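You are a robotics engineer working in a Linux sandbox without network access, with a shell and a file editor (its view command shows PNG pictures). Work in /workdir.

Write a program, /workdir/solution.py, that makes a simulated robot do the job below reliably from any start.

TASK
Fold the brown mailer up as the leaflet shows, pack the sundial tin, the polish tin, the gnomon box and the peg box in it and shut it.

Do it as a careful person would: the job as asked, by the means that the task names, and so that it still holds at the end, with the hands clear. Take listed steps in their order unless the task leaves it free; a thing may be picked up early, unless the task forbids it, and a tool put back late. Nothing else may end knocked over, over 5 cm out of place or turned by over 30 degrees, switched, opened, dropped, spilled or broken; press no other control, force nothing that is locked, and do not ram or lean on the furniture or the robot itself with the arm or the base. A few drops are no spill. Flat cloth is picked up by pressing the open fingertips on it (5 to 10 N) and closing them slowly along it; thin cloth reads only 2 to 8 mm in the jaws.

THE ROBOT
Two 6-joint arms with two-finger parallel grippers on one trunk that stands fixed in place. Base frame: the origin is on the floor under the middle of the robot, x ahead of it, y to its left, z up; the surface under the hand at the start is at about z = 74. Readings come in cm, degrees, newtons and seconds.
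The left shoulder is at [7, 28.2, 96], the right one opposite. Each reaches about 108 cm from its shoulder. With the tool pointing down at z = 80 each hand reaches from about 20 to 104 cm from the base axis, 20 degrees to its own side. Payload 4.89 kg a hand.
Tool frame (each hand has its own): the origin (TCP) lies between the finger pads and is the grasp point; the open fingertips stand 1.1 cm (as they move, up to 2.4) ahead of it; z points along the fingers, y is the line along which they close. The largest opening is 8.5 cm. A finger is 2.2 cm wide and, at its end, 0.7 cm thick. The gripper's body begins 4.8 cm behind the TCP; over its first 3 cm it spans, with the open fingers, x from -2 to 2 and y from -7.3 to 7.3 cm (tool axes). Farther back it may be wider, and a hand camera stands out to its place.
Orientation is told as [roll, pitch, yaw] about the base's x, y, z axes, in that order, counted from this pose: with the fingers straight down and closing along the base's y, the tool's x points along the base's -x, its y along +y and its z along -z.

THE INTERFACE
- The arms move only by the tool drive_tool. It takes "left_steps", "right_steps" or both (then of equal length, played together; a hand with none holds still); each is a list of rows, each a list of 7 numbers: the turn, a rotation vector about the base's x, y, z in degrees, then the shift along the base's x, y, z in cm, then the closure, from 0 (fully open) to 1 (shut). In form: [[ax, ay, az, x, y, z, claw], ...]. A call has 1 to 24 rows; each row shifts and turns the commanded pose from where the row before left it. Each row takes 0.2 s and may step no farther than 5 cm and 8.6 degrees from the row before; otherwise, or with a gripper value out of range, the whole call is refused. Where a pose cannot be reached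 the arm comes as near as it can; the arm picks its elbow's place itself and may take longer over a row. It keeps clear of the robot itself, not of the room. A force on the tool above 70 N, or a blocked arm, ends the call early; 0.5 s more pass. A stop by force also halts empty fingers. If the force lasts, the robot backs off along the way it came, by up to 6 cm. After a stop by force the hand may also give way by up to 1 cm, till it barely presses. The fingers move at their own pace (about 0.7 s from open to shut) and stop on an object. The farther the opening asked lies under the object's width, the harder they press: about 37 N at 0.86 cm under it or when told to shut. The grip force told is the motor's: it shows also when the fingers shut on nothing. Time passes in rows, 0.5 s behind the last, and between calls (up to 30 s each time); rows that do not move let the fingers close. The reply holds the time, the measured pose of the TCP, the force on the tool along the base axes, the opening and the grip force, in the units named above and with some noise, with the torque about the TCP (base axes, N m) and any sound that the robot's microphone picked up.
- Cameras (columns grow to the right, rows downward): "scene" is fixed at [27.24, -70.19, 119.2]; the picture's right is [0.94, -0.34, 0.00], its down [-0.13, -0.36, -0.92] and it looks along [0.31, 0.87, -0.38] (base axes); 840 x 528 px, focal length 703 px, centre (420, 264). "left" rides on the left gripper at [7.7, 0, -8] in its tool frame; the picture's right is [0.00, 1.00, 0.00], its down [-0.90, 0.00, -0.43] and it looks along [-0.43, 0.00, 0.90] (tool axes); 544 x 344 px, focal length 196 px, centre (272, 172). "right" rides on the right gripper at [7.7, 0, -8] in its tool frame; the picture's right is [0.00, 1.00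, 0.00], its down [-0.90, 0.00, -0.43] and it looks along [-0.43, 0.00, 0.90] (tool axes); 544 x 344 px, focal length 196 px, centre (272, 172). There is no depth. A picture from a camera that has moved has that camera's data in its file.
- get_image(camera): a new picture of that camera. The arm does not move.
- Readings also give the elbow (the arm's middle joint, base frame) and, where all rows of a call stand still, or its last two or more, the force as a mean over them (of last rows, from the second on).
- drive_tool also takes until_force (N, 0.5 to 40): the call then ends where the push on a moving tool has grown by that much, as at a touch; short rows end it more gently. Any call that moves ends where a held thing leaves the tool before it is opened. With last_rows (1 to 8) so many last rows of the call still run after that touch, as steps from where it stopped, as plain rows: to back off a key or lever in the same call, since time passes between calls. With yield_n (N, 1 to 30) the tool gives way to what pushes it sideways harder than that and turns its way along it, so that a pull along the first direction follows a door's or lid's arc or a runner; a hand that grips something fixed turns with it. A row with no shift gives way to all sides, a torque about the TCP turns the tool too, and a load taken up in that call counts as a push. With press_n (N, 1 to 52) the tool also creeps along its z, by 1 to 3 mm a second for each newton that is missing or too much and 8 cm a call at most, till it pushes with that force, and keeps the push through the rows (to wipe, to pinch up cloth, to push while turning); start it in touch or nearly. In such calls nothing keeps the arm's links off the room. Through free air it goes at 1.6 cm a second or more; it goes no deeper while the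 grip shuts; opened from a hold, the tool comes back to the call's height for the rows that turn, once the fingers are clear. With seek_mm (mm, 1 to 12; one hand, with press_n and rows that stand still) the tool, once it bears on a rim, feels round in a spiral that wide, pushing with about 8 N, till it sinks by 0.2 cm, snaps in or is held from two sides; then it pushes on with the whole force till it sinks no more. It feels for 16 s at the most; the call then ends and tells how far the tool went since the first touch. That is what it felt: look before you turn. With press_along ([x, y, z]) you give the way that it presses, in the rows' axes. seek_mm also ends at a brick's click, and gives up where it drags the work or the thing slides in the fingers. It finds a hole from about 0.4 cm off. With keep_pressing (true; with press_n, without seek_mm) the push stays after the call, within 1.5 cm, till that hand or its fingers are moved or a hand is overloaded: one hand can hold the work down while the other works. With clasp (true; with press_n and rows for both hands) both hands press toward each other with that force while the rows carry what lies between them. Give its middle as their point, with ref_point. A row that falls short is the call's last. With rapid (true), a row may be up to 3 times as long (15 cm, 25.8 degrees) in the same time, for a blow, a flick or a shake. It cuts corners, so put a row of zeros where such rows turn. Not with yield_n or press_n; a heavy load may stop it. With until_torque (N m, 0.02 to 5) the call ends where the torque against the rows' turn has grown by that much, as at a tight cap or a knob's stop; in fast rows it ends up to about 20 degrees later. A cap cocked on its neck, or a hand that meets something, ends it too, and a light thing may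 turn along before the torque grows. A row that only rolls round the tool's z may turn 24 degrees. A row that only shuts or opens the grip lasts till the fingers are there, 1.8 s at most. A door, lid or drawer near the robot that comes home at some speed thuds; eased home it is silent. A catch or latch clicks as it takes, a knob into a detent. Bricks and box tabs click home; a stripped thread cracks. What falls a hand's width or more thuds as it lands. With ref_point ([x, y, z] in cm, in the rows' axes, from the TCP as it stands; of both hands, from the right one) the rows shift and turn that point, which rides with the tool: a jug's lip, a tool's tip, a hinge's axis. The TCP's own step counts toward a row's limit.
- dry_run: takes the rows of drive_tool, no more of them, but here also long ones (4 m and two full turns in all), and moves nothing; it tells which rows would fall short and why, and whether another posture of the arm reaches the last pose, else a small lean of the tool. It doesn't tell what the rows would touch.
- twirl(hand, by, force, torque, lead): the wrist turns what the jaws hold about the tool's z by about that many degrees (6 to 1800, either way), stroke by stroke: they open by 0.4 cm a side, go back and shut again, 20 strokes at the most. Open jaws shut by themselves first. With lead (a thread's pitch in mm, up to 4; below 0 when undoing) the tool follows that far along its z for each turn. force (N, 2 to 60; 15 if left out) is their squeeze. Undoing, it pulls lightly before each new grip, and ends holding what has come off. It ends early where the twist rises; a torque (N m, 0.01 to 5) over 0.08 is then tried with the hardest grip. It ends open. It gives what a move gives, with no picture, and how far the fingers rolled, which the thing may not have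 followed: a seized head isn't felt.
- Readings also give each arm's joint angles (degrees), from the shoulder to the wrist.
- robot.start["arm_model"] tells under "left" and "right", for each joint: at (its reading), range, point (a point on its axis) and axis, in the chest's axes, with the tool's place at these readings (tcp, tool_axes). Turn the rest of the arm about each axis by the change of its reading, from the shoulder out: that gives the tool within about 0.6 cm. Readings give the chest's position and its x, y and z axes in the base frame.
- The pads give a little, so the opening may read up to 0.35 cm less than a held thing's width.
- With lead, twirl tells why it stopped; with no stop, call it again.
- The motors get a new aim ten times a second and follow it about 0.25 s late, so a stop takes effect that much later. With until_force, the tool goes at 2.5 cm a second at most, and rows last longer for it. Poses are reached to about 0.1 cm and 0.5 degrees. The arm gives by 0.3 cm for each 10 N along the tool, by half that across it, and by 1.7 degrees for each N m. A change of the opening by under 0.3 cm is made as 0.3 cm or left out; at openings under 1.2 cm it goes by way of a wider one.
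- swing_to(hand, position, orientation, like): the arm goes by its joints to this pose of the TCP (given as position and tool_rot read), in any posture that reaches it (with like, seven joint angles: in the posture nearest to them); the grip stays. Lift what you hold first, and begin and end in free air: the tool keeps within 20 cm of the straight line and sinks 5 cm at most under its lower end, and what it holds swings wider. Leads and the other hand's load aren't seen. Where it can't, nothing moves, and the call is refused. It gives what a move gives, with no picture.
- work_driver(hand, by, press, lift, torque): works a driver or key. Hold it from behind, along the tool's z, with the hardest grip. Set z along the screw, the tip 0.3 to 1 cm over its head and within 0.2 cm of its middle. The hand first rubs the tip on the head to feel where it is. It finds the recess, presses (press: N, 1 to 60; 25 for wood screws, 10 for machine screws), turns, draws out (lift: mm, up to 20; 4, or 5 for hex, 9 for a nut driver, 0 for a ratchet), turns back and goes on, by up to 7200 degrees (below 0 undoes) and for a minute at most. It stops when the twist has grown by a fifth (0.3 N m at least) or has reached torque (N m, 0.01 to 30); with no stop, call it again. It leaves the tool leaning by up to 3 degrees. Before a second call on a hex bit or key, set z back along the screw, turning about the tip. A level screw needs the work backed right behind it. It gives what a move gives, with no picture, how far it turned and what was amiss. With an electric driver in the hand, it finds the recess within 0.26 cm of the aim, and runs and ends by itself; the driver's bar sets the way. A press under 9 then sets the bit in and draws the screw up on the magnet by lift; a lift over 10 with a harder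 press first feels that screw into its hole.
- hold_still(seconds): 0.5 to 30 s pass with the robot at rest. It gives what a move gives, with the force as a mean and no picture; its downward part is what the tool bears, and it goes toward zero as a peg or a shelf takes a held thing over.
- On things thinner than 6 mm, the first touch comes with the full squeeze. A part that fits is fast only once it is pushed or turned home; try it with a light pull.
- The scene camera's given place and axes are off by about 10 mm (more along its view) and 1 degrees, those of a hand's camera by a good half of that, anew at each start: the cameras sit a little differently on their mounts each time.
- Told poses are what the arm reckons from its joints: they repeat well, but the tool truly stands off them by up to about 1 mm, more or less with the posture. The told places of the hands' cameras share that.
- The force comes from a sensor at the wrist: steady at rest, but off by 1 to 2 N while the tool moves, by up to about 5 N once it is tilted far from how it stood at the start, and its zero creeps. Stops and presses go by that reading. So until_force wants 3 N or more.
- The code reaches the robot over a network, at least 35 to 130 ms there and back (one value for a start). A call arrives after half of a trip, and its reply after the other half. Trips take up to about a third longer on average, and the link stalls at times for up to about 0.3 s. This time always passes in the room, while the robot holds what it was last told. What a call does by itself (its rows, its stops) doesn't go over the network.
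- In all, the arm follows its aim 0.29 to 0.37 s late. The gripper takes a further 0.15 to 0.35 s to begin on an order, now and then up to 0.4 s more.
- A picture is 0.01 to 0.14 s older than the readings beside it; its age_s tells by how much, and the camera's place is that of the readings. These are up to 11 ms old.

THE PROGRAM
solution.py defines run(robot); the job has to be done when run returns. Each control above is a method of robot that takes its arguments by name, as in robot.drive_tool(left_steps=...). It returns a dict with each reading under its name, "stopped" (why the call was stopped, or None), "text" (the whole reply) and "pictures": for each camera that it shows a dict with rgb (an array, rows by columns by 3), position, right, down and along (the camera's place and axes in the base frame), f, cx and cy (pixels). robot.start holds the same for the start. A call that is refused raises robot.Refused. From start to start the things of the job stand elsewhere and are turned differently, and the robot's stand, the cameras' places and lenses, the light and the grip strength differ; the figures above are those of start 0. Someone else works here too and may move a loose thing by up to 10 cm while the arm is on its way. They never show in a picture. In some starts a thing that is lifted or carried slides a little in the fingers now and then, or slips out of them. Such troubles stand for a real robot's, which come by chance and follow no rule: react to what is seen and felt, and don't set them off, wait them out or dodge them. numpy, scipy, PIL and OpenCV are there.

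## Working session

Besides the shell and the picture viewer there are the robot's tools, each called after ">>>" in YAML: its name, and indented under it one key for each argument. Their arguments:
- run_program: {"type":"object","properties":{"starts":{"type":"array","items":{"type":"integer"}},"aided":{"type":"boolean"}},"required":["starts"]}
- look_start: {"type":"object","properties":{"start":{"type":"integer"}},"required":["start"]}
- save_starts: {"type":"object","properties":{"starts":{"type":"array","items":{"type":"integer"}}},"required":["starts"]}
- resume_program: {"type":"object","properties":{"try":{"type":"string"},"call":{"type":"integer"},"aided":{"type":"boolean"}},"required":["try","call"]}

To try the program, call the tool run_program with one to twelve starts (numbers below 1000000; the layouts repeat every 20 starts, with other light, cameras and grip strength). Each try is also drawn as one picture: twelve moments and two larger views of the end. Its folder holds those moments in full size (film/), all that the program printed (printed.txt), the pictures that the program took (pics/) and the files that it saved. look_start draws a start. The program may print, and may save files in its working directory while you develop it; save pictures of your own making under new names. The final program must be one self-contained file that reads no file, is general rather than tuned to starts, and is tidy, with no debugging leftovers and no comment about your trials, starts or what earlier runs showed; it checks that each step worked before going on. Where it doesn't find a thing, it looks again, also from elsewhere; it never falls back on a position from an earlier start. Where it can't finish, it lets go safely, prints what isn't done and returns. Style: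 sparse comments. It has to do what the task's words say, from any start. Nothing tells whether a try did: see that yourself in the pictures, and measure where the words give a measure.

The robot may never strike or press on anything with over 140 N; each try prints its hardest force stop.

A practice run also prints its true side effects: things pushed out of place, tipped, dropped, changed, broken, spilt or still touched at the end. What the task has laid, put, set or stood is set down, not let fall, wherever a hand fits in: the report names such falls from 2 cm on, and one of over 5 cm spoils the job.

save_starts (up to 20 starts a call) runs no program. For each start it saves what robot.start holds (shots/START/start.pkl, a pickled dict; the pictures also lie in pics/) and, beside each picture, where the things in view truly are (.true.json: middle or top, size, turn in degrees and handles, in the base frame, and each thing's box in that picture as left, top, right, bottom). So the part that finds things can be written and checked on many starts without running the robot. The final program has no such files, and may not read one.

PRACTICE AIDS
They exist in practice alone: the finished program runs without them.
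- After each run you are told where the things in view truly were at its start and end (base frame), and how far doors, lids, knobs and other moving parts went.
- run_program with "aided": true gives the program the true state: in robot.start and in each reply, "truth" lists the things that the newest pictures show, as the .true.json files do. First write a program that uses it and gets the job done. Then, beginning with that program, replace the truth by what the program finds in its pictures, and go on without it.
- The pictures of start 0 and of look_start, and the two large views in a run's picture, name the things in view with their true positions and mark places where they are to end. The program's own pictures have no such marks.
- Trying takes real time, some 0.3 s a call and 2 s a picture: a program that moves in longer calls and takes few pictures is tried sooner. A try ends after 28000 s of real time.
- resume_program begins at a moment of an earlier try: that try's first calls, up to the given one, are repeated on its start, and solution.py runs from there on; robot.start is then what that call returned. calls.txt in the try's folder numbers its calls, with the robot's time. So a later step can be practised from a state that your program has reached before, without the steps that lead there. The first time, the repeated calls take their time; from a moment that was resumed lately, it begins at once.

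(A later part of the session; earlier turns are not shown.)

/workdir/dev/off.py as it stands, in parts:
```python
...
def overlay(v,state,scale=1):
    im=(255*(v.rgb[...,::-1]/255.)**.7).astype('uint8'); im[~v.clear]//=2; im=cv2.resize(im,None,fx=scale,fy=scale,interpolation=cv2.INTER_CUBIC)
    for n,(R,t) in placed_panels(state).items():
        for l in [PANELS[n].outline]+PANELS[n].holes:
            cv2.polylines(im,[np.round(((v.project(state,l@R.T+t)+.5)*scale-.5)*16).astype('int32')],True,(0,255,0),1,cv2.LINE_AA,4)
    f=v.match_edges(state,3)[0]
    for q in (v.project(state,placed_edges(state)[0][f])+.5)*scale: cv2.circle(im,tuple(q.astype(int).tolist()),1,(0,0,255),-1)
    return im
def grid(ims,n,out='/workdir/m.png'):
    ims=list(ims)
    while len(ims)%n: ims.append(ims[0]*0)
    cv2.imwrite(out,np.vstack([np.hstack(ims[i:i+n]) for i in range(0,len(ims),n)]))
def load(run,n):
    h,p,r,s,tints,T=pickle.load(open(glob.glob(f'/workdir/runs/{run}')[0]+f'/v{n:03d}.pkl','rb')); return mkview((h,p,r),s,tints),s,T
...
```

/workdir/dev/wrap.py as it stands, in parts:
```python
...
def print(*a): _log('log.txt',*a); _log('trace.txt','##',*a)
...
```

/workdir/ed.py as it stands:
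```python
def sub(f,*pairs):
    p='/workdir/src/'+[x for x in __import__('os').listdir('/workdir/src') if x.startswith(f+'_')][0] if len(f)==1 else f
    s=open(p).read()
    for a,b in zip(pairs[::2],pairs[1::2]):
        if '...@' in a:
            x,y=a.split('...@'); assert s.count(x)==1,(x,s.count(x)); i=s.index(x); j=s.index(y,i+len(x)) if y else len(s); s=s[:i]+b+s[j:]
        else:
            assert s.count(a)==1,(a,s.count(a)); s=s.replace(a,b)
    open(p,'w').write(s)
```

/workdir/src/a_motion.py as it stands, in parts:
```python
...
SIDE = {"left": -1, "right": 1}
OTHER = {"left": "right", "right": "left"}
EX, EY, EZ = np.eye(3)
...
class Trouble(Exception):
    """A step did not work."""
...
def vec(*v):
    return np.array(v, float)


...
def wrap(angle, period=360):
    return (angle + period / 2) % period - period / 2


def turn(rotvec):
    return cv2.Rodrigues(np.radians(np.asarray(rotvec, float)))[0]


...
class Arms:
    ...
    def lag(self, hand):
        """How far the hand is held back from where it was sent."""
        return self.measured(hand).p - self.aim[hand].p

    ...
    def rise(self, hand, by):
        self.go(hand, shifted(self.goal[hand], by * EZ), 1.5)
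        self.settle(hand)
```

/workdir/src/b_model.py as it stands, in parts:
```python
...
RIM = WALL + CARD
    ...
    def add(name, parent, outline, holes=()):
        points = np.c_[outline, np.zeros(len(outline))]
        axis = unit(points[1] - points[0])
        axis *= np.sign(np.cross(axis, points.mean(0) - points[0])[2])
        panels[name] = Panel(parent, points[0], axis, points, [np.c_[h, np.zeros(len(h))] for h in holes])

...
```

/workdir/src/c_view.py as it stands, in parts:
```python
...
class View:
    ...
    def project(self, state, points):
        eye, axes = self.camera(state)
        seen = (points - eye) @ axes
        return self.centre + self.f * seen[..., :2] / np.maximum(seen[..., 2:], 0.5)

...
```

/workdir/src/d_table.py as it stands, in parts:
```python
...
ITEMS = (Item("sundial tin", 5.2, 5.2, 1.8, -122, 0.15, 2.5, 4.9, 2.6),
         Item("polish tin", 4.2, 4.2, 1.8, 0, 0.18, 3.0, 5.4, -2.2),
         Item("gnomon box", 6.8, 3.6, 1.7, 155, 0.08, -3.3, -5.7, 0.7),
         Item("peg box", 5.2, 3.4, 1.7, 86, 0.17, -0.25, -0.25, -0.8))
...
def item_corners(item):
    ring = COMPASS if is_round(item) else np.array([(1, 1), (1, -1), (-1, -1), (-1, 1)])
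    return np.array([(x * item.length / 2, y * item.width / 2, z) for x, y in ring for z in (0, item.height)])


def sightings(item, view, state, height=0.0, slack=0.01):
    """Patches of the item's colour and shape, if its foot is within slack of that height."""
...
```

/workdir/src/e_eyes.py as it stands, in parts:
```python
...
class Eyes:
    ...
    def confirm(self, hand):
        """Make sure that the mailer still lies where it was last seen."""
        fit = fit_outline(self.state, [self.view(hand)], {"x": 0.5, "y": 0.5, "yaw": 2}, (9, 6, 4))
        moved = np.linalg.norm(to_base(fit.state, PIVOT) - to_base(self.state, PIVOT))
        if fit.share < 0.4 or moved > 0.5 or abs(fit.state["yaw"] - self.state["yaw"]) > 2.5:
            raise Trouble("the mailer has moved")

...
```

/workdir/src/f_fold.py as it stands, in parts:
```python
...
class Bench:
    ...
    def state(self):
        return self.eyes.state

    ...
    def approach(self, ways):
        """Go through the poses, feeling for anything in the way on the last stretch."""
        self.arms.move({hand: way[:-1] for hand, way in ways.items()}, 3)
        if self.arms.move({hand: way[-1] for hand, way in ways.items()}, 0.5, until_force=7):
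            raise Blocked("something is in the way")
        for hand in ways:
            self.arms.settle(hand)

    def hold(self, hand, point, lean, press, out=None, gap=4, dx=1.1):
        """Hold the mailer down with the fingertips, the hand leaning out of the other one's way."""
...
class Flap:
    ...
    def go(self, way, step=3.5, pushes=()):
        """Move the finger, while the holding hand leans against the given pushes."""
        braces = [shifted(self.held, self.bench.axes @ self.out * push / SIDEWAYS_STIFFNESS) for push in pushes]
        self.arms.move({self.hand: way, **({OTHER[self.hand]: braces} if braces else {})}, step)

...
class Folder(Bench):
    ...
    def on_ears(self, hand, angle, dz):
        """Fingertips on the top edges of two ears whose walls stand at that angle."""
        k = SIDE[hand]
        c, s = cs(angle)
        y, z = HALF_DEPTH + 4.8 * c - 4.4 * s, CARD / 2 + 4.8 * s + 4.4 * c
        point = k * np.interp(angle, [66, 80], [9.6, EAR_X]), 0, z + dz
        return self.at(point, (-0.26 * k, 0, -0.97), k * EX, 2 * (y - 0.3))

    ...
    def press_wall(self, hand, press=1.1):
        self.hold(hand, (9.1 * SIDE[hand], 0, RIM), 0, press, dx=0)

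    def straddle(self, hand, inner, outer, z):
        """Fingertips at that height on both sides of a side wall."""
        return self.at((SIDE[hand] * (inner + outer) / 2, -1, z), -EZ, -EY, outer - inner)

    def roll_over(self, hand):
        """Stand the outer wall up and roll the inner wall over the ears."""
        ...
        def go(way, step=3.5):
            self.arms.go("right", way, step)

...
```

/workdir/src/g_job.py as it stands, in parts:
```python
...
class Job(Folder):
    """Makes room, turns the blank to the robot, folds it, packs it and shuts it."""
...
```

>>> resume_program:
  try: "041_start2"
  call: 328
  aided: true

```text
start 2: the program ran to its end; ended at 802 s after 22 calls; force stops 0; side effects: order box left front ear is still touched; order box left back ear is still touched; order box left dust is still touched; picture: runs/043_start2/film.png
truly, at the start (base frame, cm): brown mailer middle [49.6, -10.6, 74.1], turned 138.0 degrees; sundial tin middle [47.3, -37.7, 74.9], turned -23.0 degrees; brown mailer inside top [49.4, -10.9, 74.3], turned 138.0 degrees; polish tin middle [68.7, -30.2, 74.9], turned 42.0 degrees; gnomon box middle [67.2, 25.1, 74.8], turned 120.0 degrees; peg box middle [43.2, 19.0, 74.8], turned 115.0 degrees; brown mailer left inner wall middle [63.6, -23.0, 74.1], turned to 0.0 degrees (shut 90.0, open 0.0); brown mailer left back ear middle [52.5, -24.8, 74.1], turned to 0.0 degrees (shut 90.0, open 0.0); brown mailer left wall top middle [61.2, -20.9, 74.1], turned to 0.0 degrees (shut 90.0, open 0.0); brown mailer left lid wing middle [45.7, -30.6, 74.1], turned to 0.0 degrees (shut 90.0, open 0.0); brown mailer left outer wall middle [58.8, -18.8, 74.1], turned to -0.0 degrees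 (shut 90.0, open 0.0); brown mailer right front ear middle [46.7, 3.6, 74.1], turned to -0.0 degrees (shut 90.0, open 0.0); brown mailer left front ear middle [64.1, -11.8, 74.1], turned to -0.0 degrees (shut 90.0, open 0.0); brown mailer front wall middle [55.5, -4.1, 74.1], turned to 0.0 degrees (shut 90.0, open 0.0); brown mailer back wall middle [43.8, -17.2, 74.1], turned to -0.0 degrees (shut 90.0, open 0.0); brown mailer lid middle [38.0, -23.6, 74.1], turned to -0.0 degrees (shut 90.0, open 0.0)
truly, at the end (base frame, cm): brown mailer middle [48.4, 0.7, 74.8], turned -89.0 degrees; sundial tin middle [49.4, -40.4, 74.9], turned -24.0 degrees; brown mailer inside top [48.8, 0.7, 74.9], turned -89.0 degrees; polish tin middle [68.7, -30.2, 74.9], turned 42.0 degrees; gnomon box middle [67.2, 29.6, 74.8], turned -180.0 degrees; peg box middle [38.6, 29.0, 74.8], turned -180.0 degrees; brown mailer right inner wall middle [48.5, -9.0, 81.4], turned to 69.1 degrees (shut 90.0, open 0.0); brown mailer left wall top middle [48.2, 14.5, 78.3], turned to 2.4 degrees (shut 90.0, open 0.0); brown mailer left outer wall middle [48.2, 12.1, 76.1], turned to 46.8 degrees (shut 90.0, open 0.0); brown mailer left front ear middle [45.0, 9.9, 76.8], turned to 88.1 degrees (shut 90.0, open 0.0); brown mailer left back ear middle [51.5, 9.8, 76.9], turned to 93.0 degrees (shut 90.0, open 0.0); brown mailer left inner wall middle [48.1, 16.4, 80.9], turned to 9.0 degrees (shut 90.0, open 0.0); brown mailer right wall top middle [48.6, -11.8, 80.6], turned to 44.3 degrees (shut 90.0, open 0.0); brown mailer right front ear middle [45.3, -8.2, 78.1], turned to 88.2 degrees (shut 90.0, open 0.0); brown mailer right lid wing middle [54.9, -8.7, 87.1], turned to 0.1 degrees (shut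 90.0, open 0.0); brown mailer right outer wall middle [48.5, -10.3, 77.8], turned to 51.7 degrees (shut 90.0, open 0.0)
truly, parts that move: brown mailer left inner wall turns from 90 (shut) to 0 (open) degrees: 0 at the start, 0 to 9.1 on the way, 9 at the end; brown mailer left back ear turns from 90 (shut) to 0 (open) degrees: 0 at the start, 0 to 94.9 on the way, 93 at the end; brown mailer left wall top turns from 90 (shut) to 0 (open) degrees: 0 at the start, 0 to 2.5 on the way, 2.4 at the end; brown mailer left lid wing turns from 90 (shut) to 0 (open) degrees: 0 at the start, -3.3 to 0.2 on the way, -3.3 at the end; brown mailer left outer wall turns from 90 (shut) to 0 (open) degrees: -0 at the start, -0 to 48.7 on the way, 46.8 at the end; brown mailer right front ear turns from 90 (shut) to 0 (open) degrees: -0 at the start, -0 to 90 on the way, 88.2 at the end; brown mailer left front ear turns from 90 (shut) to 0 (open) degrees: -0 at the start, -0 to 91.9 on the way, 88.1 at the end; brown mailer front wall turns from 90 (shut) to 0 (open) degrees: 0 at the start, 0 to 91.8 on the way, 91.8 at the end
```

```bash
cd /workdir && ./G '' trace | cut -c1-190
```

```text
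== 043_start2
758 ## STEP 9 c310 exp
759 c311 exp |l[-9.02 0.05 4.45] F[-1 -2 18] g2.44 ri=92 ro=89 rfe=90 rs=76 rbe=90 ls=2 lo=49 lbe=93 lfe=90 li=9 
760 c312 exp |r[8.65 -1.01 1.36] F[-3 0 0] g1.76 G4 ri=95 
762 c313 exp |r[8.65 -1.01 2.97] F[-2 0 -2] g1.72 G3 lbe=95 lfe=92 
765 c314 exp |r[9.13 -0.98 2.93] F[2 0 -2] g1.16 G17 ri=108 rs=70 lbe=93 lfe=90 
766 c315 exp |l[-9.09 0.08 4.25] F[-2 -1 15] g2.44 ri=110 
768 c316 exp |r[9.12 -0.97 2.35] F[4 0 0] g1.04 G13 
769 c317 exp |r[9.08 -0.96 1.7] F[5 0 1] g0.92 G12 
772 c318 exp |r[9.07 -0.97 2.79] F[0 1 -4] g1.12 G15 ri=113 rs=67 lbe=91 
781 c319 exp |l[-9.12 0.01 4.41] F[-1 -1 6] g2.48 lo=47 lfe=88 
783 c320 exp |r[9.06 -0.99 2.3] F[0 0 -1] g1.04 G13 
784 c321 exp |r[9.13 -0.98 1.63] F[1 0 0] g0.92 G10 
787 c322 exp |r[9.04 -0.98 2.95] F[3 0 -4] g1.16 G17 ri=115 rs=65 
788 c323 exp |l[-9.11 0. 4.38] F[-3 -1 11] g2.52 lbe=93 
790 c324 exp |r[8.97 -1.01 2.51] F[2 1 -2] g1.12 G15 lfe=90 
791 c325 exp |r[8.98 -1.07 1.81] F[2 1 -1] g1.0 G12 ri=112 rs=68 
793 c326 exp |r[9. -1.04 2.95] F[1 0 -5] g1.16 G17 ri=115 rs=65 lfe=88 
794 c327 exp |l[-9.09 0.05 4.3] F[-2 -2 12] g2.6 
796 c328 exp |r[8.97 -1.04 2.51] F[2 1 -2] g1.16 G16 
798 c329 exp |r[8.98 -1.04 1.84] F[2 1 0] g1.0 G12 
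799 c330 exp |r[9. -1. 2.97] F[-1 1 -5] g1.16 G17 
801 c331 exp |r[8.66 -1.07 3.04] F[-1 1 0] g3.48 ri=95 rs=61 
802 c332 exp |r[8.7 -1.07 9.04] F[0 0 0] g3.48 ri=69 ro=52 rfe=88 rs=44 
802 ## END (sun, ([41.38, 0.48, 0.89])) (pol, ([31.49, 19.94, 0.89])) (gno, ([-28.33, 19.38, 0.79])) (peg, ([-28.18, -9.23, 0.79]))
```

```bash
cd /workdir && cat > dev/extra.py <<'E'
def exp(self):
    st=partial(self.straddle,'right'); go=partial(self.arms.go,'right'); ears=partial(self.on_ears,'left')
    self.arms.go('left',ears(90,-0.8),0.15)
    go([st(6.5,9.6,3.1)]*3)
    for inner in (7,7.5,8): go([st(inner,9.55,3.1)]*3)
    for way in ([ears(90,-0.8)],[ears(90,0.3),ears(84,0)]+[ears(84,-0.3)]*3+[ears(87,-0.3)]*3+[ears(90,-0.3)]*4,[ears(90,-0.45)],[ears(90,-0.6)]):
        self.arms.go('left',way,0.15)
        go([st(8.75,9.25,3.1)]*6)
        go(st(8.75,9.25,2.5),0.2)
        go(st(8.75,9.25,1.9),0.2)
        go(st(8.75,9.25,2.5),0.2)
        go([st(7.5,10,2.5)]*3+[st(7.5,10,3.1)],0.3)
        if self.arms.clicks>=2: break
    go([st(7,10.5,2.9)]*4)
    self.arms.rise('right',6)
Job.steps=lambda self:[('exp',lambda:exp(self))]*10
E
./B 99 041_start2 9
```

```text
resume at call 310
```

>>> resume_program:
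  try: "041_start2"
  call: 325
  aided: true

```text
start 2: the program ran to its end; ended at 809 s after 31 calls; force stops 0; side effects: order box left front ear is still touched; order box left back ear is still touched; order box left dust is still touched; picture: runs/044_start2/film.png
truly, at the start (base frame, cm): brown mailer middle [49.6, -10.6, 74.1], turned 138.0 degrees; sundial tin middle [47.3, -37.7, 74.9], turned -23.0 degrees; brown mailer inside top [49.4, -10.9, 74.3], turned 138.0 degrees; polish tin middle [68.7, -30.2, 74.9], turned 42.0 degrees; gnomon box middle [67.2, 25.1, 74.8], turned 120.0 degrees; peg box middle [43.2, 19.0, 74.8], turned 115.0 degrees; brown mailer left inner wall middle [63.6, -23.0, 74.1], turned to 0.0 degrees (shut 90.0, open 0.0); brown mailer left back ear middle [52.5, -24.8, 74.1], turned to 0.0 degrees (shut 90.0, open 0.0); brown mailer left wall top middle [61.2, -20.9, 74.1], turned to 0.0 degrees (shut 90.0, open 0.0); brown mailer left lid wing middle [45.7, -30.6, 74.1], turned to 0.0 degrees (shut 90.0, open 0.0); brown mailer left outer wall middle [58.8, -18.8, 74.1], turned to -0.0 degrees (shut 90.0, open 0.0); brown mailer right front ear middle [46.7, 3.6, 74.1], turned to -0.0 degrees (shut 90.0, open 0.0); brown mailer left front ear middle [64.1, -11.8, 74.1], turned to -0.0 degrees (shut 90.0, open 0.0); brown mailer front wall middle [55.5, -4.1, 74.1], turned to 0.0 degrees (shut 90.0, open 0.0); brown mailer back wall middle [43.8, -17.2, 74.1], turned to -0.0 degrees (shut 90.0, open 0.0); brown mailer lid middle [38.0, -23.6, 74.1], turned to -0.0 degrees (shut 90.0, open 0.0)
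truly, at the end (base frame, cm): brown mailer middle [48.2, 1.0, 74.1], turned -89.0 degrees; sundial tin middle [49.4, -40.4, 74.9], turned -24.0 degrees; brown mailer inside top [48.6, 1.0, 74.3], turned -89.0 degrees; polish tin middle [68.7, -30.2, 74.9], turned 42.0 degrees; gnomon box middle [67.2, 29.6, 74.8], turned -180.0 degrees; peg box middle [38.6, 29.0, 74.8], turned -180.0 degrees; brown mailer left wall top middle [48.1, 14.4, 78.7], turned to 2.5 degrees (shut 90.0, open 0.0); brown mailer left outer wall middle [48.1, 12.3, 76.3], turned to 48.2 degrees (shut 90.0, open 0.0); brown mailer left back ear middle [51.4, 9.8, 76.9], turned to 93.8 degrees (shut 90.0, open 0.0); brown mailer right wall top middle [48.3, -8.0, 80.0], turned to 74.6 degrees (shut 90.0, open 0.0); brown mailer left front ear middle [44.9, 9.9, 76.9], turned to 91.2 degrees (shut 90.0, open 0.0); brown mailer left inner wall middle [48.0, 16.0, 81.5], turned to 9.0 degrees (shut 90.0, open 0.0); brown mailer right lid wing middle [54.7, -9.3, 85.8], turned to 0.1 degrees (shut 90.0, open 0.0); brown mailer right inner wall middle [48.3, -7.7, 77.3], turned to 104.5 degrees (shut 90.0, open 0.0); brown mailer right outer wall middle [48.3, -8.4, 77.1], turned to 89.9 degrees (shut 90.0, open 0.0); brown mailer left lid wing middle [54.6, 11.4, 85.8], turned to -3.2 degrees (shut 90.0, open 0.0)
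truly, parts that move: brown mailer left inner wall turns from 90 (shut) to 0 (open) degrees: 0 at the start, 0 to 9.1 on the way, 9 at the end; brown mailer left back ear turns from 90 (shut) to 0 (open) degrees: 0 at the start, 0 to 93.8 on the way, 93.8 at the end; brown mailer left wall top turns from 90 (shut) to 0 (open) degrees: 0 at the start, 0 to 2.5 on the way, 2.5 at the end; brown mailer left lid wing turns from 90 (shut) to 0 (open) degrees: 0 at the start, -3.3 to 0.2 on the way, -3.2 at the end; brown mailer left outer wall turns from 90 (shut) to 0 (open) degrees: -0 at the start, -0 to 48.7 on the way, 48.2 at the end; brown mailer right front ear turns from 90 (shut) to 0 (open) degrees: -0 at the start, -0 to 90 on the way, 89.6 at the end; brown mailer left front ear turns from 90 (shut) to 0 (open) degrees: -0 at the start, -0 to 91.2 on the way, 91.2 at the end; brown mailer front wall turns from 90 (shut) to 0 (open) degrees: 0 at the start, 0 to 91.8 on the way, 91.8 at the end
```

```bash
cd /workdir && ./G '' trace | cut -c1-190
```

```text
== 044_start2
752 ## STEP 9 c310 exp
753 c311 exp |l[-8.98 0.1 4.49] F[-1 -2 20] g2.44 rs=77 ri=73 ro=88 rfe=90 ls=2 lo=49 lbe=93 rbe=90 lfe=90 li=9 
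755 c312 exp |r[8.05 -1.07 2.99] F[-1 -1 2] g3.12 ri=70 
756 c313 exp |r[8.24 -1.02 2.98] F[1 0 0] g2.64 G3 ri=76 
757 c314 exp |r[8.57 -0.99 2.94] F[1 0 1] g1.96 G3 ri=86 
759 c315 exp |r[8.73 -1.01 2.97] F[-2 2 0] g1.56 G3 rs=74 ri=94 
760 c316 exp |l[-8.98 0.1 4.32] F[0 -2 17] g2.44 
762 c317 exp |r[9.01 -1.03 2.96] F[-1 1 2] g0.92 G20 rs=69 ri=111 ro=90 
764 c318 exp |r[9. -1.03 2.96] F[1 -2 18] g0.92 G21 
766 c319 exp |r[9. -0.97 2.47] F[2 0 18] g0.92 G14 
767 c320 exp |r[9. -0.97 2.46] F[-1 1 5] g0.92 G14 
769 c321 exp |r[8.76 -1. 2.87] F[-1 0 -1] g2.56 rs=64 ri=96 
779 c322 exp |l[-9.03 -0.01 4.57] F[0 -1 10] g2.41 rs=61 ri=94 ro=88 lbe=90 lfe=87 
781 c323 exp |r[9.18 -1.06 2.87] F[2 0 0] g0.92 G17 rs=68 ri=112 ro=90 lbe=92 lfe=89 
782 c324 exp |r[9.17 -1.06 2.87] F[5 -3 15] g0.92 G17 
784 c325 exp |r[9.14 -1. 2.6] F[6 -5 24] g0.92 G18 rs=73 ri=107 
785 c326 exp |r[9.15 -0.99 2.58] F[4 -2 8] g0.92 G18 
787 c327 exp |r[8.76 -1.05 2.91] F[0 0 0] g2.56 
788 c328 exp |l[-9.06 0.02 4.49] F[0 -2 10] g2.44 
791 c329 exp |r[9.08 -1.04 2.87] F[3 0 0] g0.96 G20 
792 c330 exp |r[9.09 -1.04 2.87] F[4 -5 16] g0.96 G19 
794 c331 exp |r[9.1 -0.94 2.54] F[6 -5 21] g0.96 G17 
796 c332 exp |r[9.1 -0.94 2.53] F[3 0 8] g0.96 G17 
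797 c333 exp |r[8.79 -1.04 2.85] F[0 0 0] g2.44 
798 c334 exp |l[-9.02 0. 4.45] F[0 -2 12] g2.48 
800 c335 exp |r[9.02 -1.02 2.85] F[0 1 0] g0.96 G20 lbe=94 lfe=91 
802 c336 exp |r[9.02 -1.02 2.84] F[1 -2 13] g0.96 G20 
803 c337 exp |r[9.02 -0.98 2.7] F[3 -5 25] g0.96 G20 
804 c338 exp |r[9.03 -0.97 2.68] F[1 -2 10] g0.96 G19 rs=75 
806 c339 exp |r[8.75 -1.01 2.94] F[0 0 -1] g2.56 ri=104 
808 c340 exp |r[8.77 -1.01 2.72] F[0 0 0] g3.56 
809 c341 exp |r[8.73 -1.04 8.68] F[0 0 0] g3.56 lw=-3 
809 ## END (sun, ([41.38, 0.48, 0.89])) (pol, ([31.49, 19.94, 0.89])) (gno, ([-28.33, 19.38, 0.79])) (peg, ([-28.18, -9.23, 0.79]))
```

```bash
cd /workdir && rm dev/extra.py && python3 - <<'E'
from ed import sub
sub('f','''        if self.state[hand + " outer"] > 80:...@        self.locked.add(hand)''','''        if self.state[hand + " outer"] > 80:
            self.approach({hand: [straddle(6.5, 11, 9), straddle(6.5, 11, 3.1)]})
        else:
            self.roll_over(hand)
        wanted = 2 * len(self.locked) + 2
        for depth in (None, 0.3, 0.5):
            go([straddle(inner, 9.55, 3.1) for inner in (7, 7.5, 8) for _ in range(3)])
            if depth and not self.locked:
                self.arms.go(other, [self.on_ears(other, 90, 0.8), self.on_ears(other, 82, 0.3)], 0.2)
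                self.close_on_ears(other, 82, depth)
            go([straddle(9, 9, 3.1)] * 6)
            go([straddle(9, 9, 1.6), straddle(9, 9, 2.7)], 0.2)
            go([straddle(7, 10.5, 2.7)] * 4)
            if self.arms.clicks >= wanted:
                break
        self.arms.rise(hand, 6)
        self.press_wall(hand)
        if self.arms.clicks < wanted:
            raise Trouble("the tabs did not click in")
''','''"back ear")})
        self.press_wall(hand)
''','''"back ear")})
''','''        go([straddle(6, 9.6, 2.8)] * 3...@
    def lock_side''','',
'''    def draw_ears_together(self, hand):...@        if self.arms.lag(hand)[2] < 0.2:''','''    def close_on_ears(self, hand, start, depth):
        pose = partial(self.on_ears, hand)
        self.arms.go(hand, pose(start, -0.3), 0.15)
        self.arms.go(hand, [pose(angle, -0.3) for angle in np.arange(90, start, -3)[::-1] for _ in range(3)])
        self.arms.go(hand, pose(90, -depth), 0.15)

    def draw_ears_together(self, hand):
        """Press on two ears and close the fingers, which brings the front and back walls upright."""
        start = np.clip((self.state["front"] + self.state["back"]) / 2, 62, 84)
        self.approach({hand: [self.on_ears(hand, start, 7), self.on_ears(hand, start, 0.8)]})
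        self.close_on_ears(hand, start, 0.7)
''')
E
./B 11 041_start2 9
```

```text
resume at call 310
```

>>> resume_program:
  try: "041_start2"
  call: 310
  aided: true

```text
start 2: the program ran to its end; ended at 1117 s after 176 calls; force stops 0; side effects: none; picture: runs/045_start2/film.png
truly, at the start (base frame, cm): brown mailer middle [49.6, -10.6, 74.1], turned 138.0 degrees; sundial tin middle [47.3, -37.7, 74.9], turned -23.0 degrees; brown mailer inside top [49.4, -10.9, 74.3], turned 138.0 degrees; polish tin middle [68.7, -30.2, 74.9], turned 42.0 degrees; gnomon box middle [67.2, 25.1, 74.8], turned 120.0 degrees; peg box middle [43.2, 19.0, 74.8], turned 115.0 degrees; brown mailer left inner wall middle [63.6, -23.0, 74.1], turned to 0.0 degrees (shut 90.0, open 0.0); brown mailer left back ear middle [52.5, -24.8, 74.1], turned to 0.0 degrees (shut 90.0, open 0.0); brown mailer left wall top middle [61.2, -20.9, 74.1], turned to 0.0 degrees (shut 90.0, open 0.0); brown mailer left lid wing middle [45.7, -30.6, 74.1], turned to 0.0 degrees (shut 90.0, open 0.0); brown mailer left outer wall middle [58.8, -18.8, 74.1], turned to -0.0 degrees (shut 90.0, open 0.0); brown mailer right front ear middle [46.7, 3.6, 74.1], turned to -0.0 degrees (shut 90.0, open 0.0); brown mailer left front ear middle [64.1, -11.8, 74.1], turned to -0.0 degrees (shut 90.0, open 0.0); brown mailer front wall middle [55.5, -4.1, 74.1], turned to 0.0 degrees (shut 90.0, open 0.0); brown mailer back wall middle [43.8, -17.2, 74.1], turned to -0.0 degrees (shut 90.0, open 0.0); brown mailer lid middle [38.0, -23.6, 74.1], turned to -0.0 degrees (shut 90.0, open 0.0)
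truly, at the end (base frame, cm): brown mailer middle [49.8, 0.5, 74.1], turned -86.0 degrees; sundial tin middle [49.4, -40.4, 74.9], turned -24.0 degrees; brown mailer inside top [50.2, 0.5, 74.3], turned -86.0 degrees; polish tin middle [68.7, -30.2, 74.9], turned 42.0 degrees; gnomon box middle [67.2, 29.6, 74.8], turned -180.0 degrees; peg box middle [38.6, 29.0, 74.8], turned -180.0 degrees; brown mailer left lid wing middle [55.5, 11.2, 85.8], turned to -1.4 degrees (shut 90.0, open 0.0); brown mailer right lid wing middle [56.7, -9.4, 85.8], turned to 0.1 degrees (shut 90.0, open 0.0); brown mailer tuck flap middle [56.2, 0.9, 94.0], turned to 4.5 degrees (shut 90.0, open 0.0); brown mailer right wall top middle [50.3, -8.5, 79.9], turned to 93.3 degrees (shut 90.0, open 0.0); brown mailer left wall top middle [49.2, 9.5, 80.0], turned to 89.6 degrees (shut 90.0, open 0.0); brown mailer lid middle [56.1, 0.9, 85.7], turned to -1.5 degrees (shut 90.0, open 0.0); brown mailer right outer wall middle [50.4, -8.9, 77.1], turned to 89.5 degrees (shut 90.0, open 0.0); brown mailer left outer wall middle [49.2, 9.8, 77.1], turned to 89.5 degrees (shut 90.0, open 0.0); brown mailer right inner wall middle [50.3, -8.1, 77.1], turned to 85.9 degrees (shut 90.0, open 0.0); brown mailer left inner wall middle [49.2, 9.1, 77.1], turned to 89.7 degrees (shut 90.0, open 0.0)
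truly, parts that move: brown mailer left inner wall turns from 90 (shut) to 0 (open) degrees: 0 at the start, 0 to 106.9 on the way, 89.7 at the end; brown mailer left back ear turns from 90 (shut) to 0 (open) degrees: 0 at the start, 0 to 92.6 on the way, 90.1 at the end; brown mailer left wall top turns from 90 (shut) to 0 (open) degrees: 0 at the start, 0 to 99.7 on the way, 89.6 at the end; brown mailer left lid wing turns from 90 (shut) to 0 (open) degrees: 0 at the start, -3.6 to 0.2 on the way, -1.4 at the end; brown mailer left outer wall turns from 90 (shut) to 0 (open) degrees: -0 at the start, -0 to 90.5 on the way, 89.5 at the end; brown mailer right front ear turns from 90 (shut) to 0 (open) degrees: -0 at the start, -0 to 91.5 on the way, 89.5 at the end; brown mailer left front ear turns from 90 (shut) to 0 (open) degrees: -0 at the start, -0 to 91.9 on the way, 89.5 at the end; brown mailer front wall turns from 90 (shut) to 0 (open) degrees: 0 at the start, 0 to 91 on the way, 89.8 at the end
```

```bash
cd /workdir && ./G '' trace | cut -c1-170 | grep -v "approach\|back_off" | head -80
```

```text
== 045_start2
710 ## STEP 9 c310 lock the right wall
718 c313 close_on_ears |l[-9.59 0.05 6.22] F[0 -1 3] g7.64 
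729 c314 close_on_ears |l[-8.97 0.06 5.06] F[0 -1 5] g2.79 lfe=90 lbe=92 front=87 back=87 
730 c315 close_on_ears |l[-9. 0.04 4.85] F[-1 -1 6] g2.2 lw=-2 lid=-3 back=89 
732 c316 close_on_ears |l[-9. 0.07 4.66] F[0 -1 12] g2.2 lid=-6 front=90 
744 c319 roll_over |r[13.52 -1.07 10.32] F[1 0 0] g5.53 ri=11 rs=5 ro=83 
748 c320 roll_over |r[8.49 -1.06 6.98] F[2 1 2] g5.72 ri=22 rs=46 rfe=90 ro=90 rbe=90 
750 c321 roll_over |r[8.27 -1.09 5.36] F[1 1 3] g5.72 rs=79 
751 c322 roll_over |r[7.87 -1.08 5.1] F[1 0 4] g4.64 ri=19 rs=87 
752 c323 roll_over |r[7.91 -1.17 4.39] F[0 1 4] g4.04 ri=22 rs=100 
754 c324 roll_over |r[8.02 -1.13 3.76] F[-1 1 4] g3.16 ri=34 
756 c325 roll_over |r[8.31 -1.12 3.26] F[-3 1 3] g2.52 ri=50 
758 c326 lock_side |r[8.73 -1.11 3.15] F[-5 1 0] g1.92 G12 ri=63 rs=98 lfe=88 lo=47 
760 c327 lock_side |r[8.96 -1.11 3.22] F[-5 0 1] g1.89 G29 ri=66 rs=96 lbe=89 
764 c328 lock_side |r[8.98 -1.09 3.16] F[-2 0 10] g1.85 G29 
765 c329 lock_side |r[8.81 -1.12 2.68] F[-1 1 0] g3.56 ri=56 rs=93 
767 c330 lock_side |r[8.6 -1.13 3.04] F[1 0 0] g1.96 G7 ri=62 rs=98 lfe=91 lbe=92 stopped in row 5 (right hand): the held thing left the tool; the comma
769 c331 lock_side |l[-8.98 0.09 4.53] F[0 -1 10] g2.31 |r[8.67 -1.04 3.07] F[-3 0 0] g1.92 G13 ri=64 
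772 c332 lock_side |l[-9.05 -0.01 5.71] F[0 0 0] g3.83 rs=96 lfe=82 lbe=84 
773 c333 close_on_ears |l[-8.97 0.09 5.39] F[0 -1 6] g3.83 
776 c334 close_on_ears |l[-8.93 0.1 4.92] F[1 -1 10] g2.41 lfe=85 lo=42 
777 c335 close_on_ears |l[-8.93 0.1 4.92] F[0 0 9] g2.37 ri=66 
779 c336 lock_side |r[8.81 -0.99 3.11] F[-3 0 1] g1.79 G28 ri=72 rs=91 
783 c337 lock_side |r[8.87 -0.97 3.06] F[-1 -1 12] g1.79 G29 ri=74 
784 c338 lock_side |r[8.72 -0.98 2.7] F[-1 1 1] g3.52 ri=62 rs=89 ro=88 
787 c339 lock_side |r[8.64 -0.97 3.05] F[-4 0 0] g1.85 G11 ri=71 rs=92 lfe=88 lbe=88 
789 c340 lock_side |l[-9.04 0.01 5.69] F[0 0 0] g3.76 lfe=81 lbe=84 
791 c341 close_on_ears |l[-8.94 0.06 5.39] F[0 0 8] g3.8 lo=40 
794 c342 close_on_ears |l[-8.97 0.04 4.88] F[0 -2 9] g2.2 lfe=84 lo=29 
795 c343 close_on_ears |l[-8.97 0.08 4.84] F[1 -2 14] g2.24 ri=73 
797 c344 lock_side |r[8.85 -1. 3.06] F[-4 0 2] g1.72 G29 ri=80 rs=85 
801 c345 lock_side |r[8.9 -0.98 3.] F[0 -2 13] g1.64 G28 ri=84 rs=83 
802 c346 lock_side |r[8.74 -1.03 2.63] F[-1 0 1] g3.56 ri=69 
804 c347 lock_side |r[8.72 -0.99 8.59] F[0 0 0] g3.52 ri=47 rs=57 rfe=87 lfe=86 lo=35 lbe=86 
813 c350 hold |r[9.05 0.1 6.11] F[4 -5 28] g4.16 G6 ri=70 rs=50 rfe=92 ro=53 rbe=91 
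813 ## Folding the right outer: the tabs did not click in.
818 c353 views_from |l[-15.98 -3.55 26.02] F[0 0 0] g8.5 |r[15.66 -4.04 26.05] F[0 1 1] g8.5 
818 ## look c355 [0.91] (48.6,0.8,-88.8) err(0.08,-0.10,0.2) front70 back69 tuck-1/5 lfe82/81 lbe84/84 lo37/38 ls7/2 li4/9 rfe81/80 rbe86/83 ro51/52 rs49/57 ri60/47
826 c358 close_on_ears |l[-9.42 0.03 6.05] F[-1 -1 5] g6.36 
832 c359 close_on_ears |l[-9.02 0.07 4.91] F[-1 -1 7] g2.48 lfe=87 lbe=90 front=88 back=88 
835 c360 close_on_ears |l[-9.02 0.06 4.57] F[-1 -1 8] g2.27 lid=-5 front=91 back=90 
846 c363 roll_over |r[5.68 -1.1 5.39] F[1 0 -1] g8.5 ro=84 lbe=92 rbe=89 
849 c364 roll_over |r[7.81 -1.07 5.43] F[0 0 1] g4.36 ri=50 rs=61 
850 c365 roll_over |r[8.18 -1.03 5.27] F[0 0 1] g5.56 ri=52 rs=65 ro=75 
851 c366 roll_over |r[7.84 -1.05 5.03] F[1 -1 0] g4.49 ro=83 
854 c367 roll_over |r[7.88 -1.04 4.25] F[1 0 2] g3.68 ri=57 rs=71 ro=87 
855 c368 roll_over |r[8.03 -1.03 3.66] F[1 0 2] g3.2 ri=60 rs=79 
856 c369 roll_over |r[8.32 -1.06 3.22] F[0 -1 2] g2.41 ri=68 rs=85 ro=89 
860 c370 lock_side |r[8.71 -1.01 3.19] F[-3 1 0] g1.72 G6 ri=78 rs=87 
862 c371 lock_side |r[8.85 -0.97 3.22] F[-5 1 2] g1.64 G29 ri=83 rs=83 lbe=90 
865 c372 lock_side |r[8.89 -0.98 3.15] F[-3 0 12] g1.6 G28 ri=85 
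867 c373 lock_side |r[8.83 -1.05 2.7] F[0 0 1] g3.52 ri=71 
869 c374 lock_side |r[8.69 -1.01 3.12] F[-3 0 0] g1.72 G7 ri=80 rs=85 
872 c375 lock_side |l[-9.09 -0.02 5.82] F[0 0 0] g3.83 lfe=81 lbe=84 
874 c376 close_on_ears |l[-9.07 0.01 5.44] F[-1 -1 6] g3.83 
881 c377 close_on_ears |l[-8.99 0.02 4.95] F[-1 -2 8] g2.24 lfe=84 
882 c378 close_on_ears |l[-8.97 0.02 4.94] F[-1 -2 8] g2.24 
884 c379 lock_side |r[8.91 -1.02 3.13] F[-3 0 1] g1.6 G22 ri=87 rs=81 
888 c380 lock_side |r[8.93 -1.04 3.] F[-1 -1 9] g1.56 G22 ri=89 
889 c381 lock_side |r[8.81 -1.04 2.64] F[-1 1 1] g3.48 ri=72 
893 c382 lock_side |r[8.8 -0.99 3.09] F[-1 0 0] g1.72 G6 ri=83 rs=83 
895 c383 lock_side |l[-9.04 -0.01 5.87] F[0 0 0] g3.83 lfe=81 
897 c384 close_on_ears |l[-9.06 0.02 5.42] F[-1 -1 6] g3.83 
900 c385 close_on_ears |l[-9.01 0.01 4.94] F[0 -1 8] g2.24 lfe=83 
901 c386 close_on_ears |l[-8.99 0.04 4.91] F[0 -2 12] g2.27 
903 c387 lock_side |r[8.91 -1.01 3.04] F[-4 0 1] g1.48 G26 ri=94 rs=77 
906 c388 lock_side |r[9. -1.01 2.93] F[-2 1 6] g1.36 G23 ri=98 rs=74 
908 c389 lock_side |r[8.8 -1.04 2.64] F[0 0 1] g3.48 ri=78 
909 c390 lock_side |r[8.78 -1.07 8.61] F[0 0 0] g3.48 ri=56 rs=57 lfe=85 
917 c393 hold |r[9.1 0.12 6.11] F[2 -5 31] g4.24 G6 ri=76 rs=44 ro=53 rbe=89 
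917 ## Folding the right outer: the tabs did not click in.
922 c396 views_from |l[-16.04 -3.45 26.07] F[-1 1 0] g8.5 |r[15.56 -4.12 26.02] F[-1 1 0] g8.5 
922 ## look c398 [0.92] (48.7,0.6,-88.7) err(0.13,-0.09,0.3) tuck-1/5 ls6/2 li4/9 rbe88/83 rs49/53 ri61/56
931 c401 close_on_ears |l[-9.47 0.06 6.05] F[0 0 5] g6.32 
936 c402 close_on_ears |l[-9.03 0.11 4.97] F[-1 -1 7] g2.27 lfe=87 lbe=90 lid=-3 front=86 back=88 
938 c403 close_on_ears |l[-9.03 0.15 4.74] F[0 -1 12] g2.41 lid=-6 front=89 back=91 
948 c406 roll_over |r[5.57 -1.03 5.37] F[1 0 -1] g8.5 rfe=89 ro=85 
951 c407 roll_over |r[7.7 -0.96 5.41] F[0 0 0] g4.68 rs=55 
953 c408 roll_over |r[8.12 -0.91 5.23] F[1 1 1] g5.49 ri=58 rs=60 ro=76 
```

```bash
cd /workdir && ./G '' trace | cut -c1-150 | grep -v "approach\|back_off" | tail -n +84 | grep -v "roll_over\|views_from"
```

```text
962 c413 lock_side |r[8.7 -0.92 3.13] F[-3 1 0] g1.6 ri=93 
964 c414 lock_side |r[8.95 -0.89 3.16] F[-1 0 3] g0.92 G28 ri=110 rs=70 ro=90 rbe=90 
967 c415 lock_side |r[8.96 -0.87 3.05] F[1 -2 14] g0.96 G28 ri=99 rs=81 heard: click, click
969 c416 lock_side |r[8.68 -0.94 2.66] F[1 0 1] g3.56 
970 c417 lock_side |r[8.75 -0.94 8.65] F[0 1 0] g3.56 lw=-4 
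979 c420 hold |r[9. 0.05 6.06] F[1 -4 27] g4.16 G6 ri=90 rs=90 
984 ## look c425 [0.9] (49.0,0.6,-88.2) err(0.00,0.00,-0.2) front90 back89 tuck0/4 lfe82/85 lw-4/-2 ls6/2 li4/9 rfe90/90 ro90/90 rs90/89 ri90/90
984 ## STEP 10 c425 lock the left wall
992 c428 hold |r[9.02 0.12 6.03] F[0 -2 25] g4.24 G6 ri=88 rs=92 
1019 c439 lock_side |l[-8.53 -1.06 3.19] F[10 1 1] g1.92 G11 li=62 
1021 c440 lock_side |l[-8.65 -1.02 3.21] F[12 1 1] g1.89 G29 li=66 ls=95 
1025 c441 lock_side |l[-8.66 -1. 3.21] F[9 0 11] g1.85 G29 
1026 c442 lock_side |l[-8.71 -1.11 2.76] F[1 0 2] g3.52 li=58 
1029 c443 lock_side |l[-8.6 -1.08 3.16] F[6 0 0] g1.92 G13 li=66 
1031 c444 lock_side |l[-8.7 -1. 3.21] F[9 1 1] g1.85 G29 li=73 ls=90 
1034 c445 lock_side |l[-8.76 -0.98 3.08] F[8 -1 8] g1.79 G28 
1036 c446 lock_side |l[-8.75 -1.13 2.72] F[1 1 1] g3.48 li=63 lo=88 
1038 c447 lock_side |l[-8.66 -1.1 3.12] F[3 -1 0] g1.89 G10 li=72 
1040 c448 lock_side |l[-8.76 -1.09 3.13] F[8 1 1] g1.72 G28 li=81 ls=85 
1044 c449 lock_side |l[-8.79 -1.07 2.99] F[6 -3 7] g1.68 G28 li=83 
1046 c450 lock_side |l[-8.76 -1.14 2.63] F[0 0 2] g3.48 li=70 
1047 c451 lock_side |l[-8.81 -1.08 8.61] F[0 0 0] g3.48 li=47 ls=57 lfe=87 lo=52 
1055 c454 hold |l[-9.06 -0.02 6.11] F[-4 -4 27] g4.2 G6 li=68 ri=86 ls=52 lfe=89 lbe=89 
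1055 ## Folding the left outer: the tabs did not click in.
1060 ## look c459 [0.84, 0.88] (49.4,0.7,-87.4) err(0.07,0.03,-0.4) tuck1/4 lfe82/87 lo51/52 ls48/57 li58/47 ri90/86
1068 c462 hold |r[8.99 0. 6.07] F[1 -4 28] g4.16 G6 
1094 c474 lock_side |l[-8.59 -0.98 3.06] F[8 0 -1] g1.64 G4 li=99 ls=73 
1096 c475 lock_side |l[-8.75 -0.95 3.06] F[11 2 0] g0.96 G29 li=107 lo=90 
1100 c476 lock_side |l[-8.76 -0.92 2.93] F[6 -1 7] g0.96 G29 li=100 ls=81 heard: click, click
1101 c477 lock_side |l[-8.73 -0.97 2.72] F[-1 0 1] g3.56 
1103 c478 lock_side |l[-8.76 -0.98 8.67] F[-1 0 0] g3.56 
1111 c481 hold |l[-8.97 0.03 6.06] F[-4 -4 27] g4.16 G6 li=90 ls=90 
1117 ## look c486 [0.85, 0.87] (49.8,0.4,-86.3) err(-0.05,-0.07,-0.3) lfe90/90 lbe90 lw-4/-1 lo90/90 ls90/90 li90/90 rs90/93 ri90/86
1117 ## END (sun, ([40.73, -2.99, 0.89])) (pol, ([31.79, 16.93, 0.89])) (gno, ([-27.98, 19.29, 0.79])) (peg, ([-29.23, -9.29, 0.79]))
```

```bash
cd /workdir && python3 - <<'E'
from ed import sub
sub('f','''    def lock_side(self, hand, attempt):...@        self.arms.rise(hand, 6)''','''    def close_wall(self, hand):
        """Pinch the wall shut at its foot, where its tabs have to ride over the floor."""
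        straddle, go = partial(self.straddle, hand), partial(self.arms.go, hand)
        go([straddle(6, 9.6, 2.8)] * 3 + [straddle(6, 9.6, 1.2)], 0.3)
        go([straddle(inner, 9.5, 1.1) for inner in (7, 7.5, 8, 8.4) for _ in range(4)])
        go([straddle(7.2, 10.6, 1.1)] * 5 + [straddle(7.2, 10.6, 3.1)], 0.4)
        go([straddle(7.9, 9.6, 3.1)] * 4)

    def seat_tabs(self, hand):
        """Grip the wall near its top, which brings the tabs over their slots, and push it down."""
        straddle, go = partial(self.straddle, hand), partial(self.arms.go, hand)
        go([straddle(9, 9, 3.1)] * 6)
        go([straddle(9, 9, 1.6), straddle(9, 9, 2.7)], 0.2)
        go([straddle(7, 10.5, 2.7)] * 4)

    def lock_side(self, hand, attempt):
        """The tabs go home only while the front and back walls are upright to within a few degrees."""
        other, wanted = OTHER[hand], 2 * len(self.locked) + 2
        if self.locked:
            self.press_wall(other)
            self.eyes.confirm(hand)
        else:
            self.draw_ears_together(other)
        if self.state[hand + " outer"] > 80:
            self.approach({hand: [self.straddle(hand, 6, 11, z) for z in (9, 3.1)]})
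        else:
            self.roll_over(hand)
        for depth in (None, 0.3, 0.5):
            self.close_wall(hand)
            if depth and not self.locked:
                self.arms.go(other, [self.on_ears(other, 90, 0.8), self.on_ears(other, 82, 0.3)], 0.2)
                self.close_on_ears(other, 82, depth)
            self.seat_tabs(hand)
            if self.arms.clicks >= wanted:
                break
''','''    def press_wall(self, hand, press=1.1):
        self.hold(hand, (9.1 * SIDE[hand], 0, RIM), 0, press, dx=0)''','''    def press_wall(self, hand):
        self.hold(hand, (9.1 * SIDE[hand], 0, RIM), 0, 1.1, dx=0)''')
E
cat > dev/q.py <<'E'
exec(open('/workdir/dev/off.py').read())
ims=[]
for n,it in zip((596,621,645,669),ITEMS):
    v,s,T=load('041_start4',n); t=T[it.name]; im=overlay(v,s,3)
    foot=vec(*t['centre'])-it.height/2*EZ
    for q in (v.project(s,item_corners(it)@turn(t['yaw']*EZ).T+foot)+.5)*3: cv2.circle(im,tuple(q.astype(int).tolist()),2,(255,255,0),-1)
    ims.append(im[330:830,450:1200])
grid(ims,2)
E
python3 dev/q.py
```

```text
(no output)
```

View /workdir/m.png

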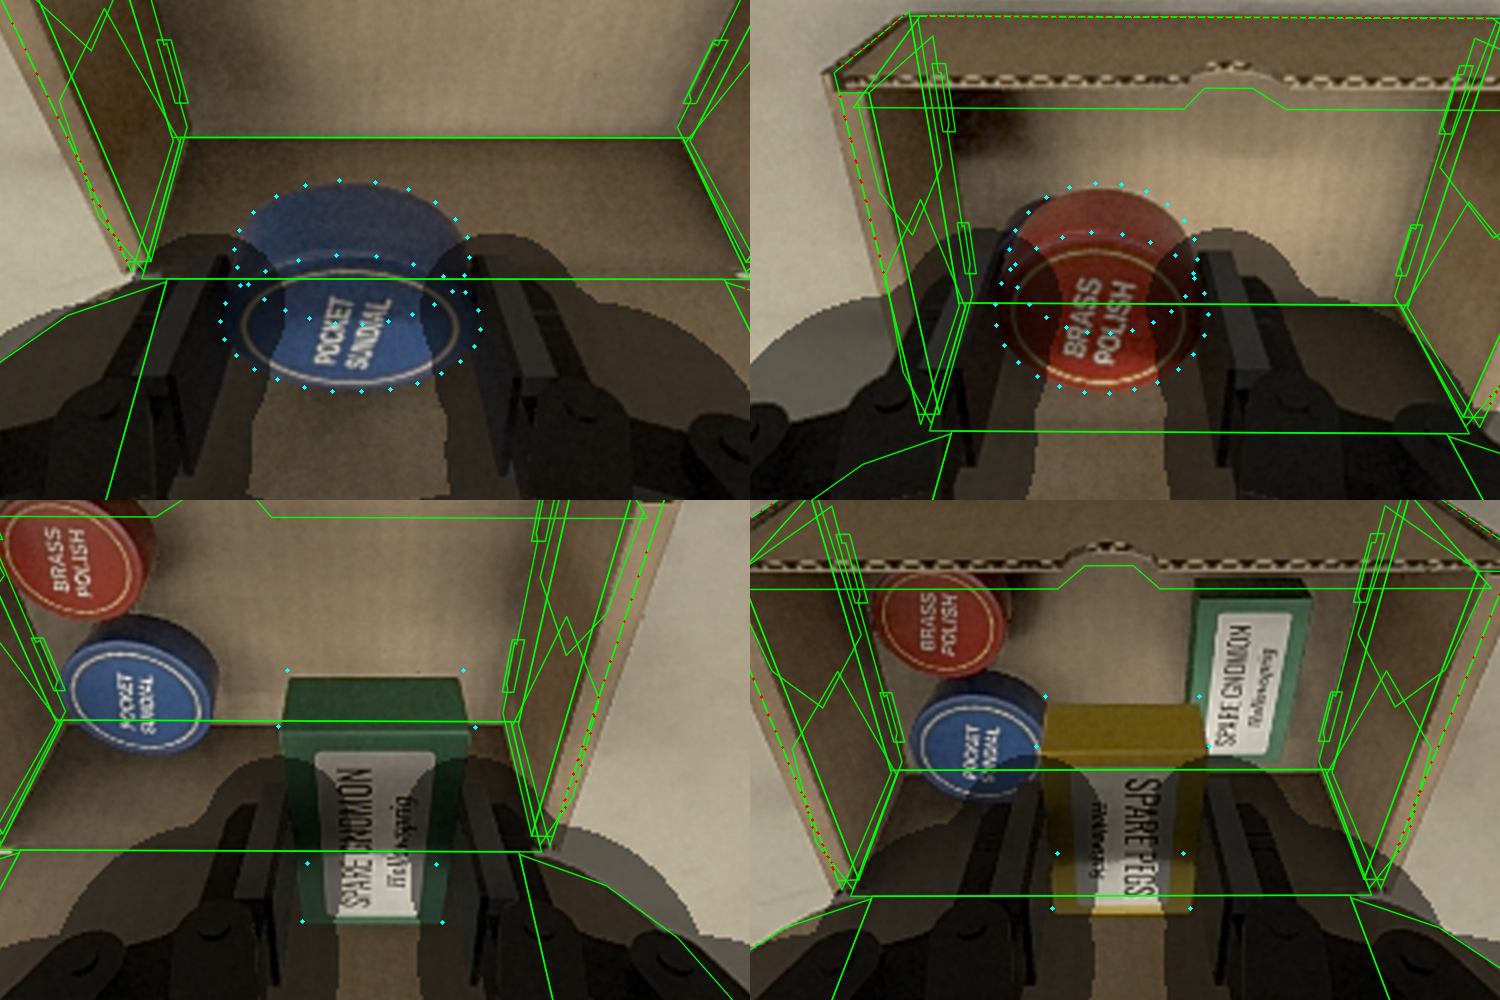

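```bash
cd /workdir && cat > dev/q.py <<'E'
exec(open('/workdir/dev/off.py').read())
ims=[]
for n,it in zip((596,621,645,669),ITEMS):
    view,s,T=load('041_start4',n); t=T[it.name]; item=it
    hue = np.degrees(np.arctan2(view.yellow, view.warm))
    mask = (abs(wrap(hue - item.hue)) < 25) & (np.hypot(view.warm, view.yellow) > item.depth) & (view.light > 0.08)
    im=(255*(view.rgb[...,::-1]/255.)**.6).astype('uint8'); im2=im.copy(); im2[mask]=(255,0,255)
    foot=vec(*t['centre'])-it.height/2*EZ
    print(it.name,[(sp.p-foot,wrap(sp.yaw-t['yaw'],180),sp.miss) for sl in (0.3,0.01) for sp in sightings(it,view,s,foot[2]-s['z'],sl)])
    ims.append(cv2.resize(im2[150:270,200:340],None,fx=3,fy=3,interpolation=cv2.INTER_NEAREST))
grid(ims,4)
E
python3 dev/q.py; grep -n "sight" runs/041_start4/trace.txt | tail -12 | sed 's/  */ /g; s/array//g'
```

```text
sundial tin [(array([-0.88,  0.06,  1.05]), np.float64(5.198291533699518), np.float64(0.2915480382402801))]
polish tin []
gnomon box [(array([0.33, 0.36, 0.22]), np.float64(8.43314447560283), np.float64(0.2583124215611948)), (array([0.59, 0.39, 0.  ]), np.float64(8.426599615058649), np.float64(0.25853020041859515))]
peg box []
39:57 sight peg box 1 (([48.76, 35. , 78.31]), 0.26) ('err', ([-0.34, 0.2 , 0.86]), 5)
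551:1223 sight sundial tin 1 (([ 57.09, -45.02, 74.02]), 0.12) ('err', ([ 0.09, -0.02, 0.02]), -41)
560:1240 sight sundial tin 0 None None
563:1246 sight sundial tin 4 (([ 59.26, -44.44, 74.02]), 0.25) ('err', ([-0.04, -0.14, 0.02]), 11)
567:1253 sight sundial tin 1 (([ 59.36, -44.42, 74.02]), 0.13) ('err', ([ 0.06, -0.12, 0.02]), 10)
574:1268 sight sundial tin 1 (([62.52, -2.64, 83.25]), 0.3) ('err', ([-0.88, 0.06, 1.05]), 5)
593:1299 sight polish tin 1 (([ 75.09, -44.3 , 74.02]), 0.15) ('err', ([-0.01, -0.1 , 0.02]), 6)
600:1314 sight polish tin 1 None None
619:1345 sight gnomon box 1 (([69.15, 29.52, 74.02]), 0.14) ('err', ([0.05, 0.02, 0.07]), 0)
625:1358 sight gnomon box 1 (([61.52, 3.26, 82.28]), 0.26) ('err', ([0.32, 0.36, 0.23]), 8)
644:1389 sight peg box 1 (([49.53, 34.63, 74.02]), 0.15) ('err', ([0.03, 0.03, 0.07]), 0)
650:1402 sight peg box 1 None None
```

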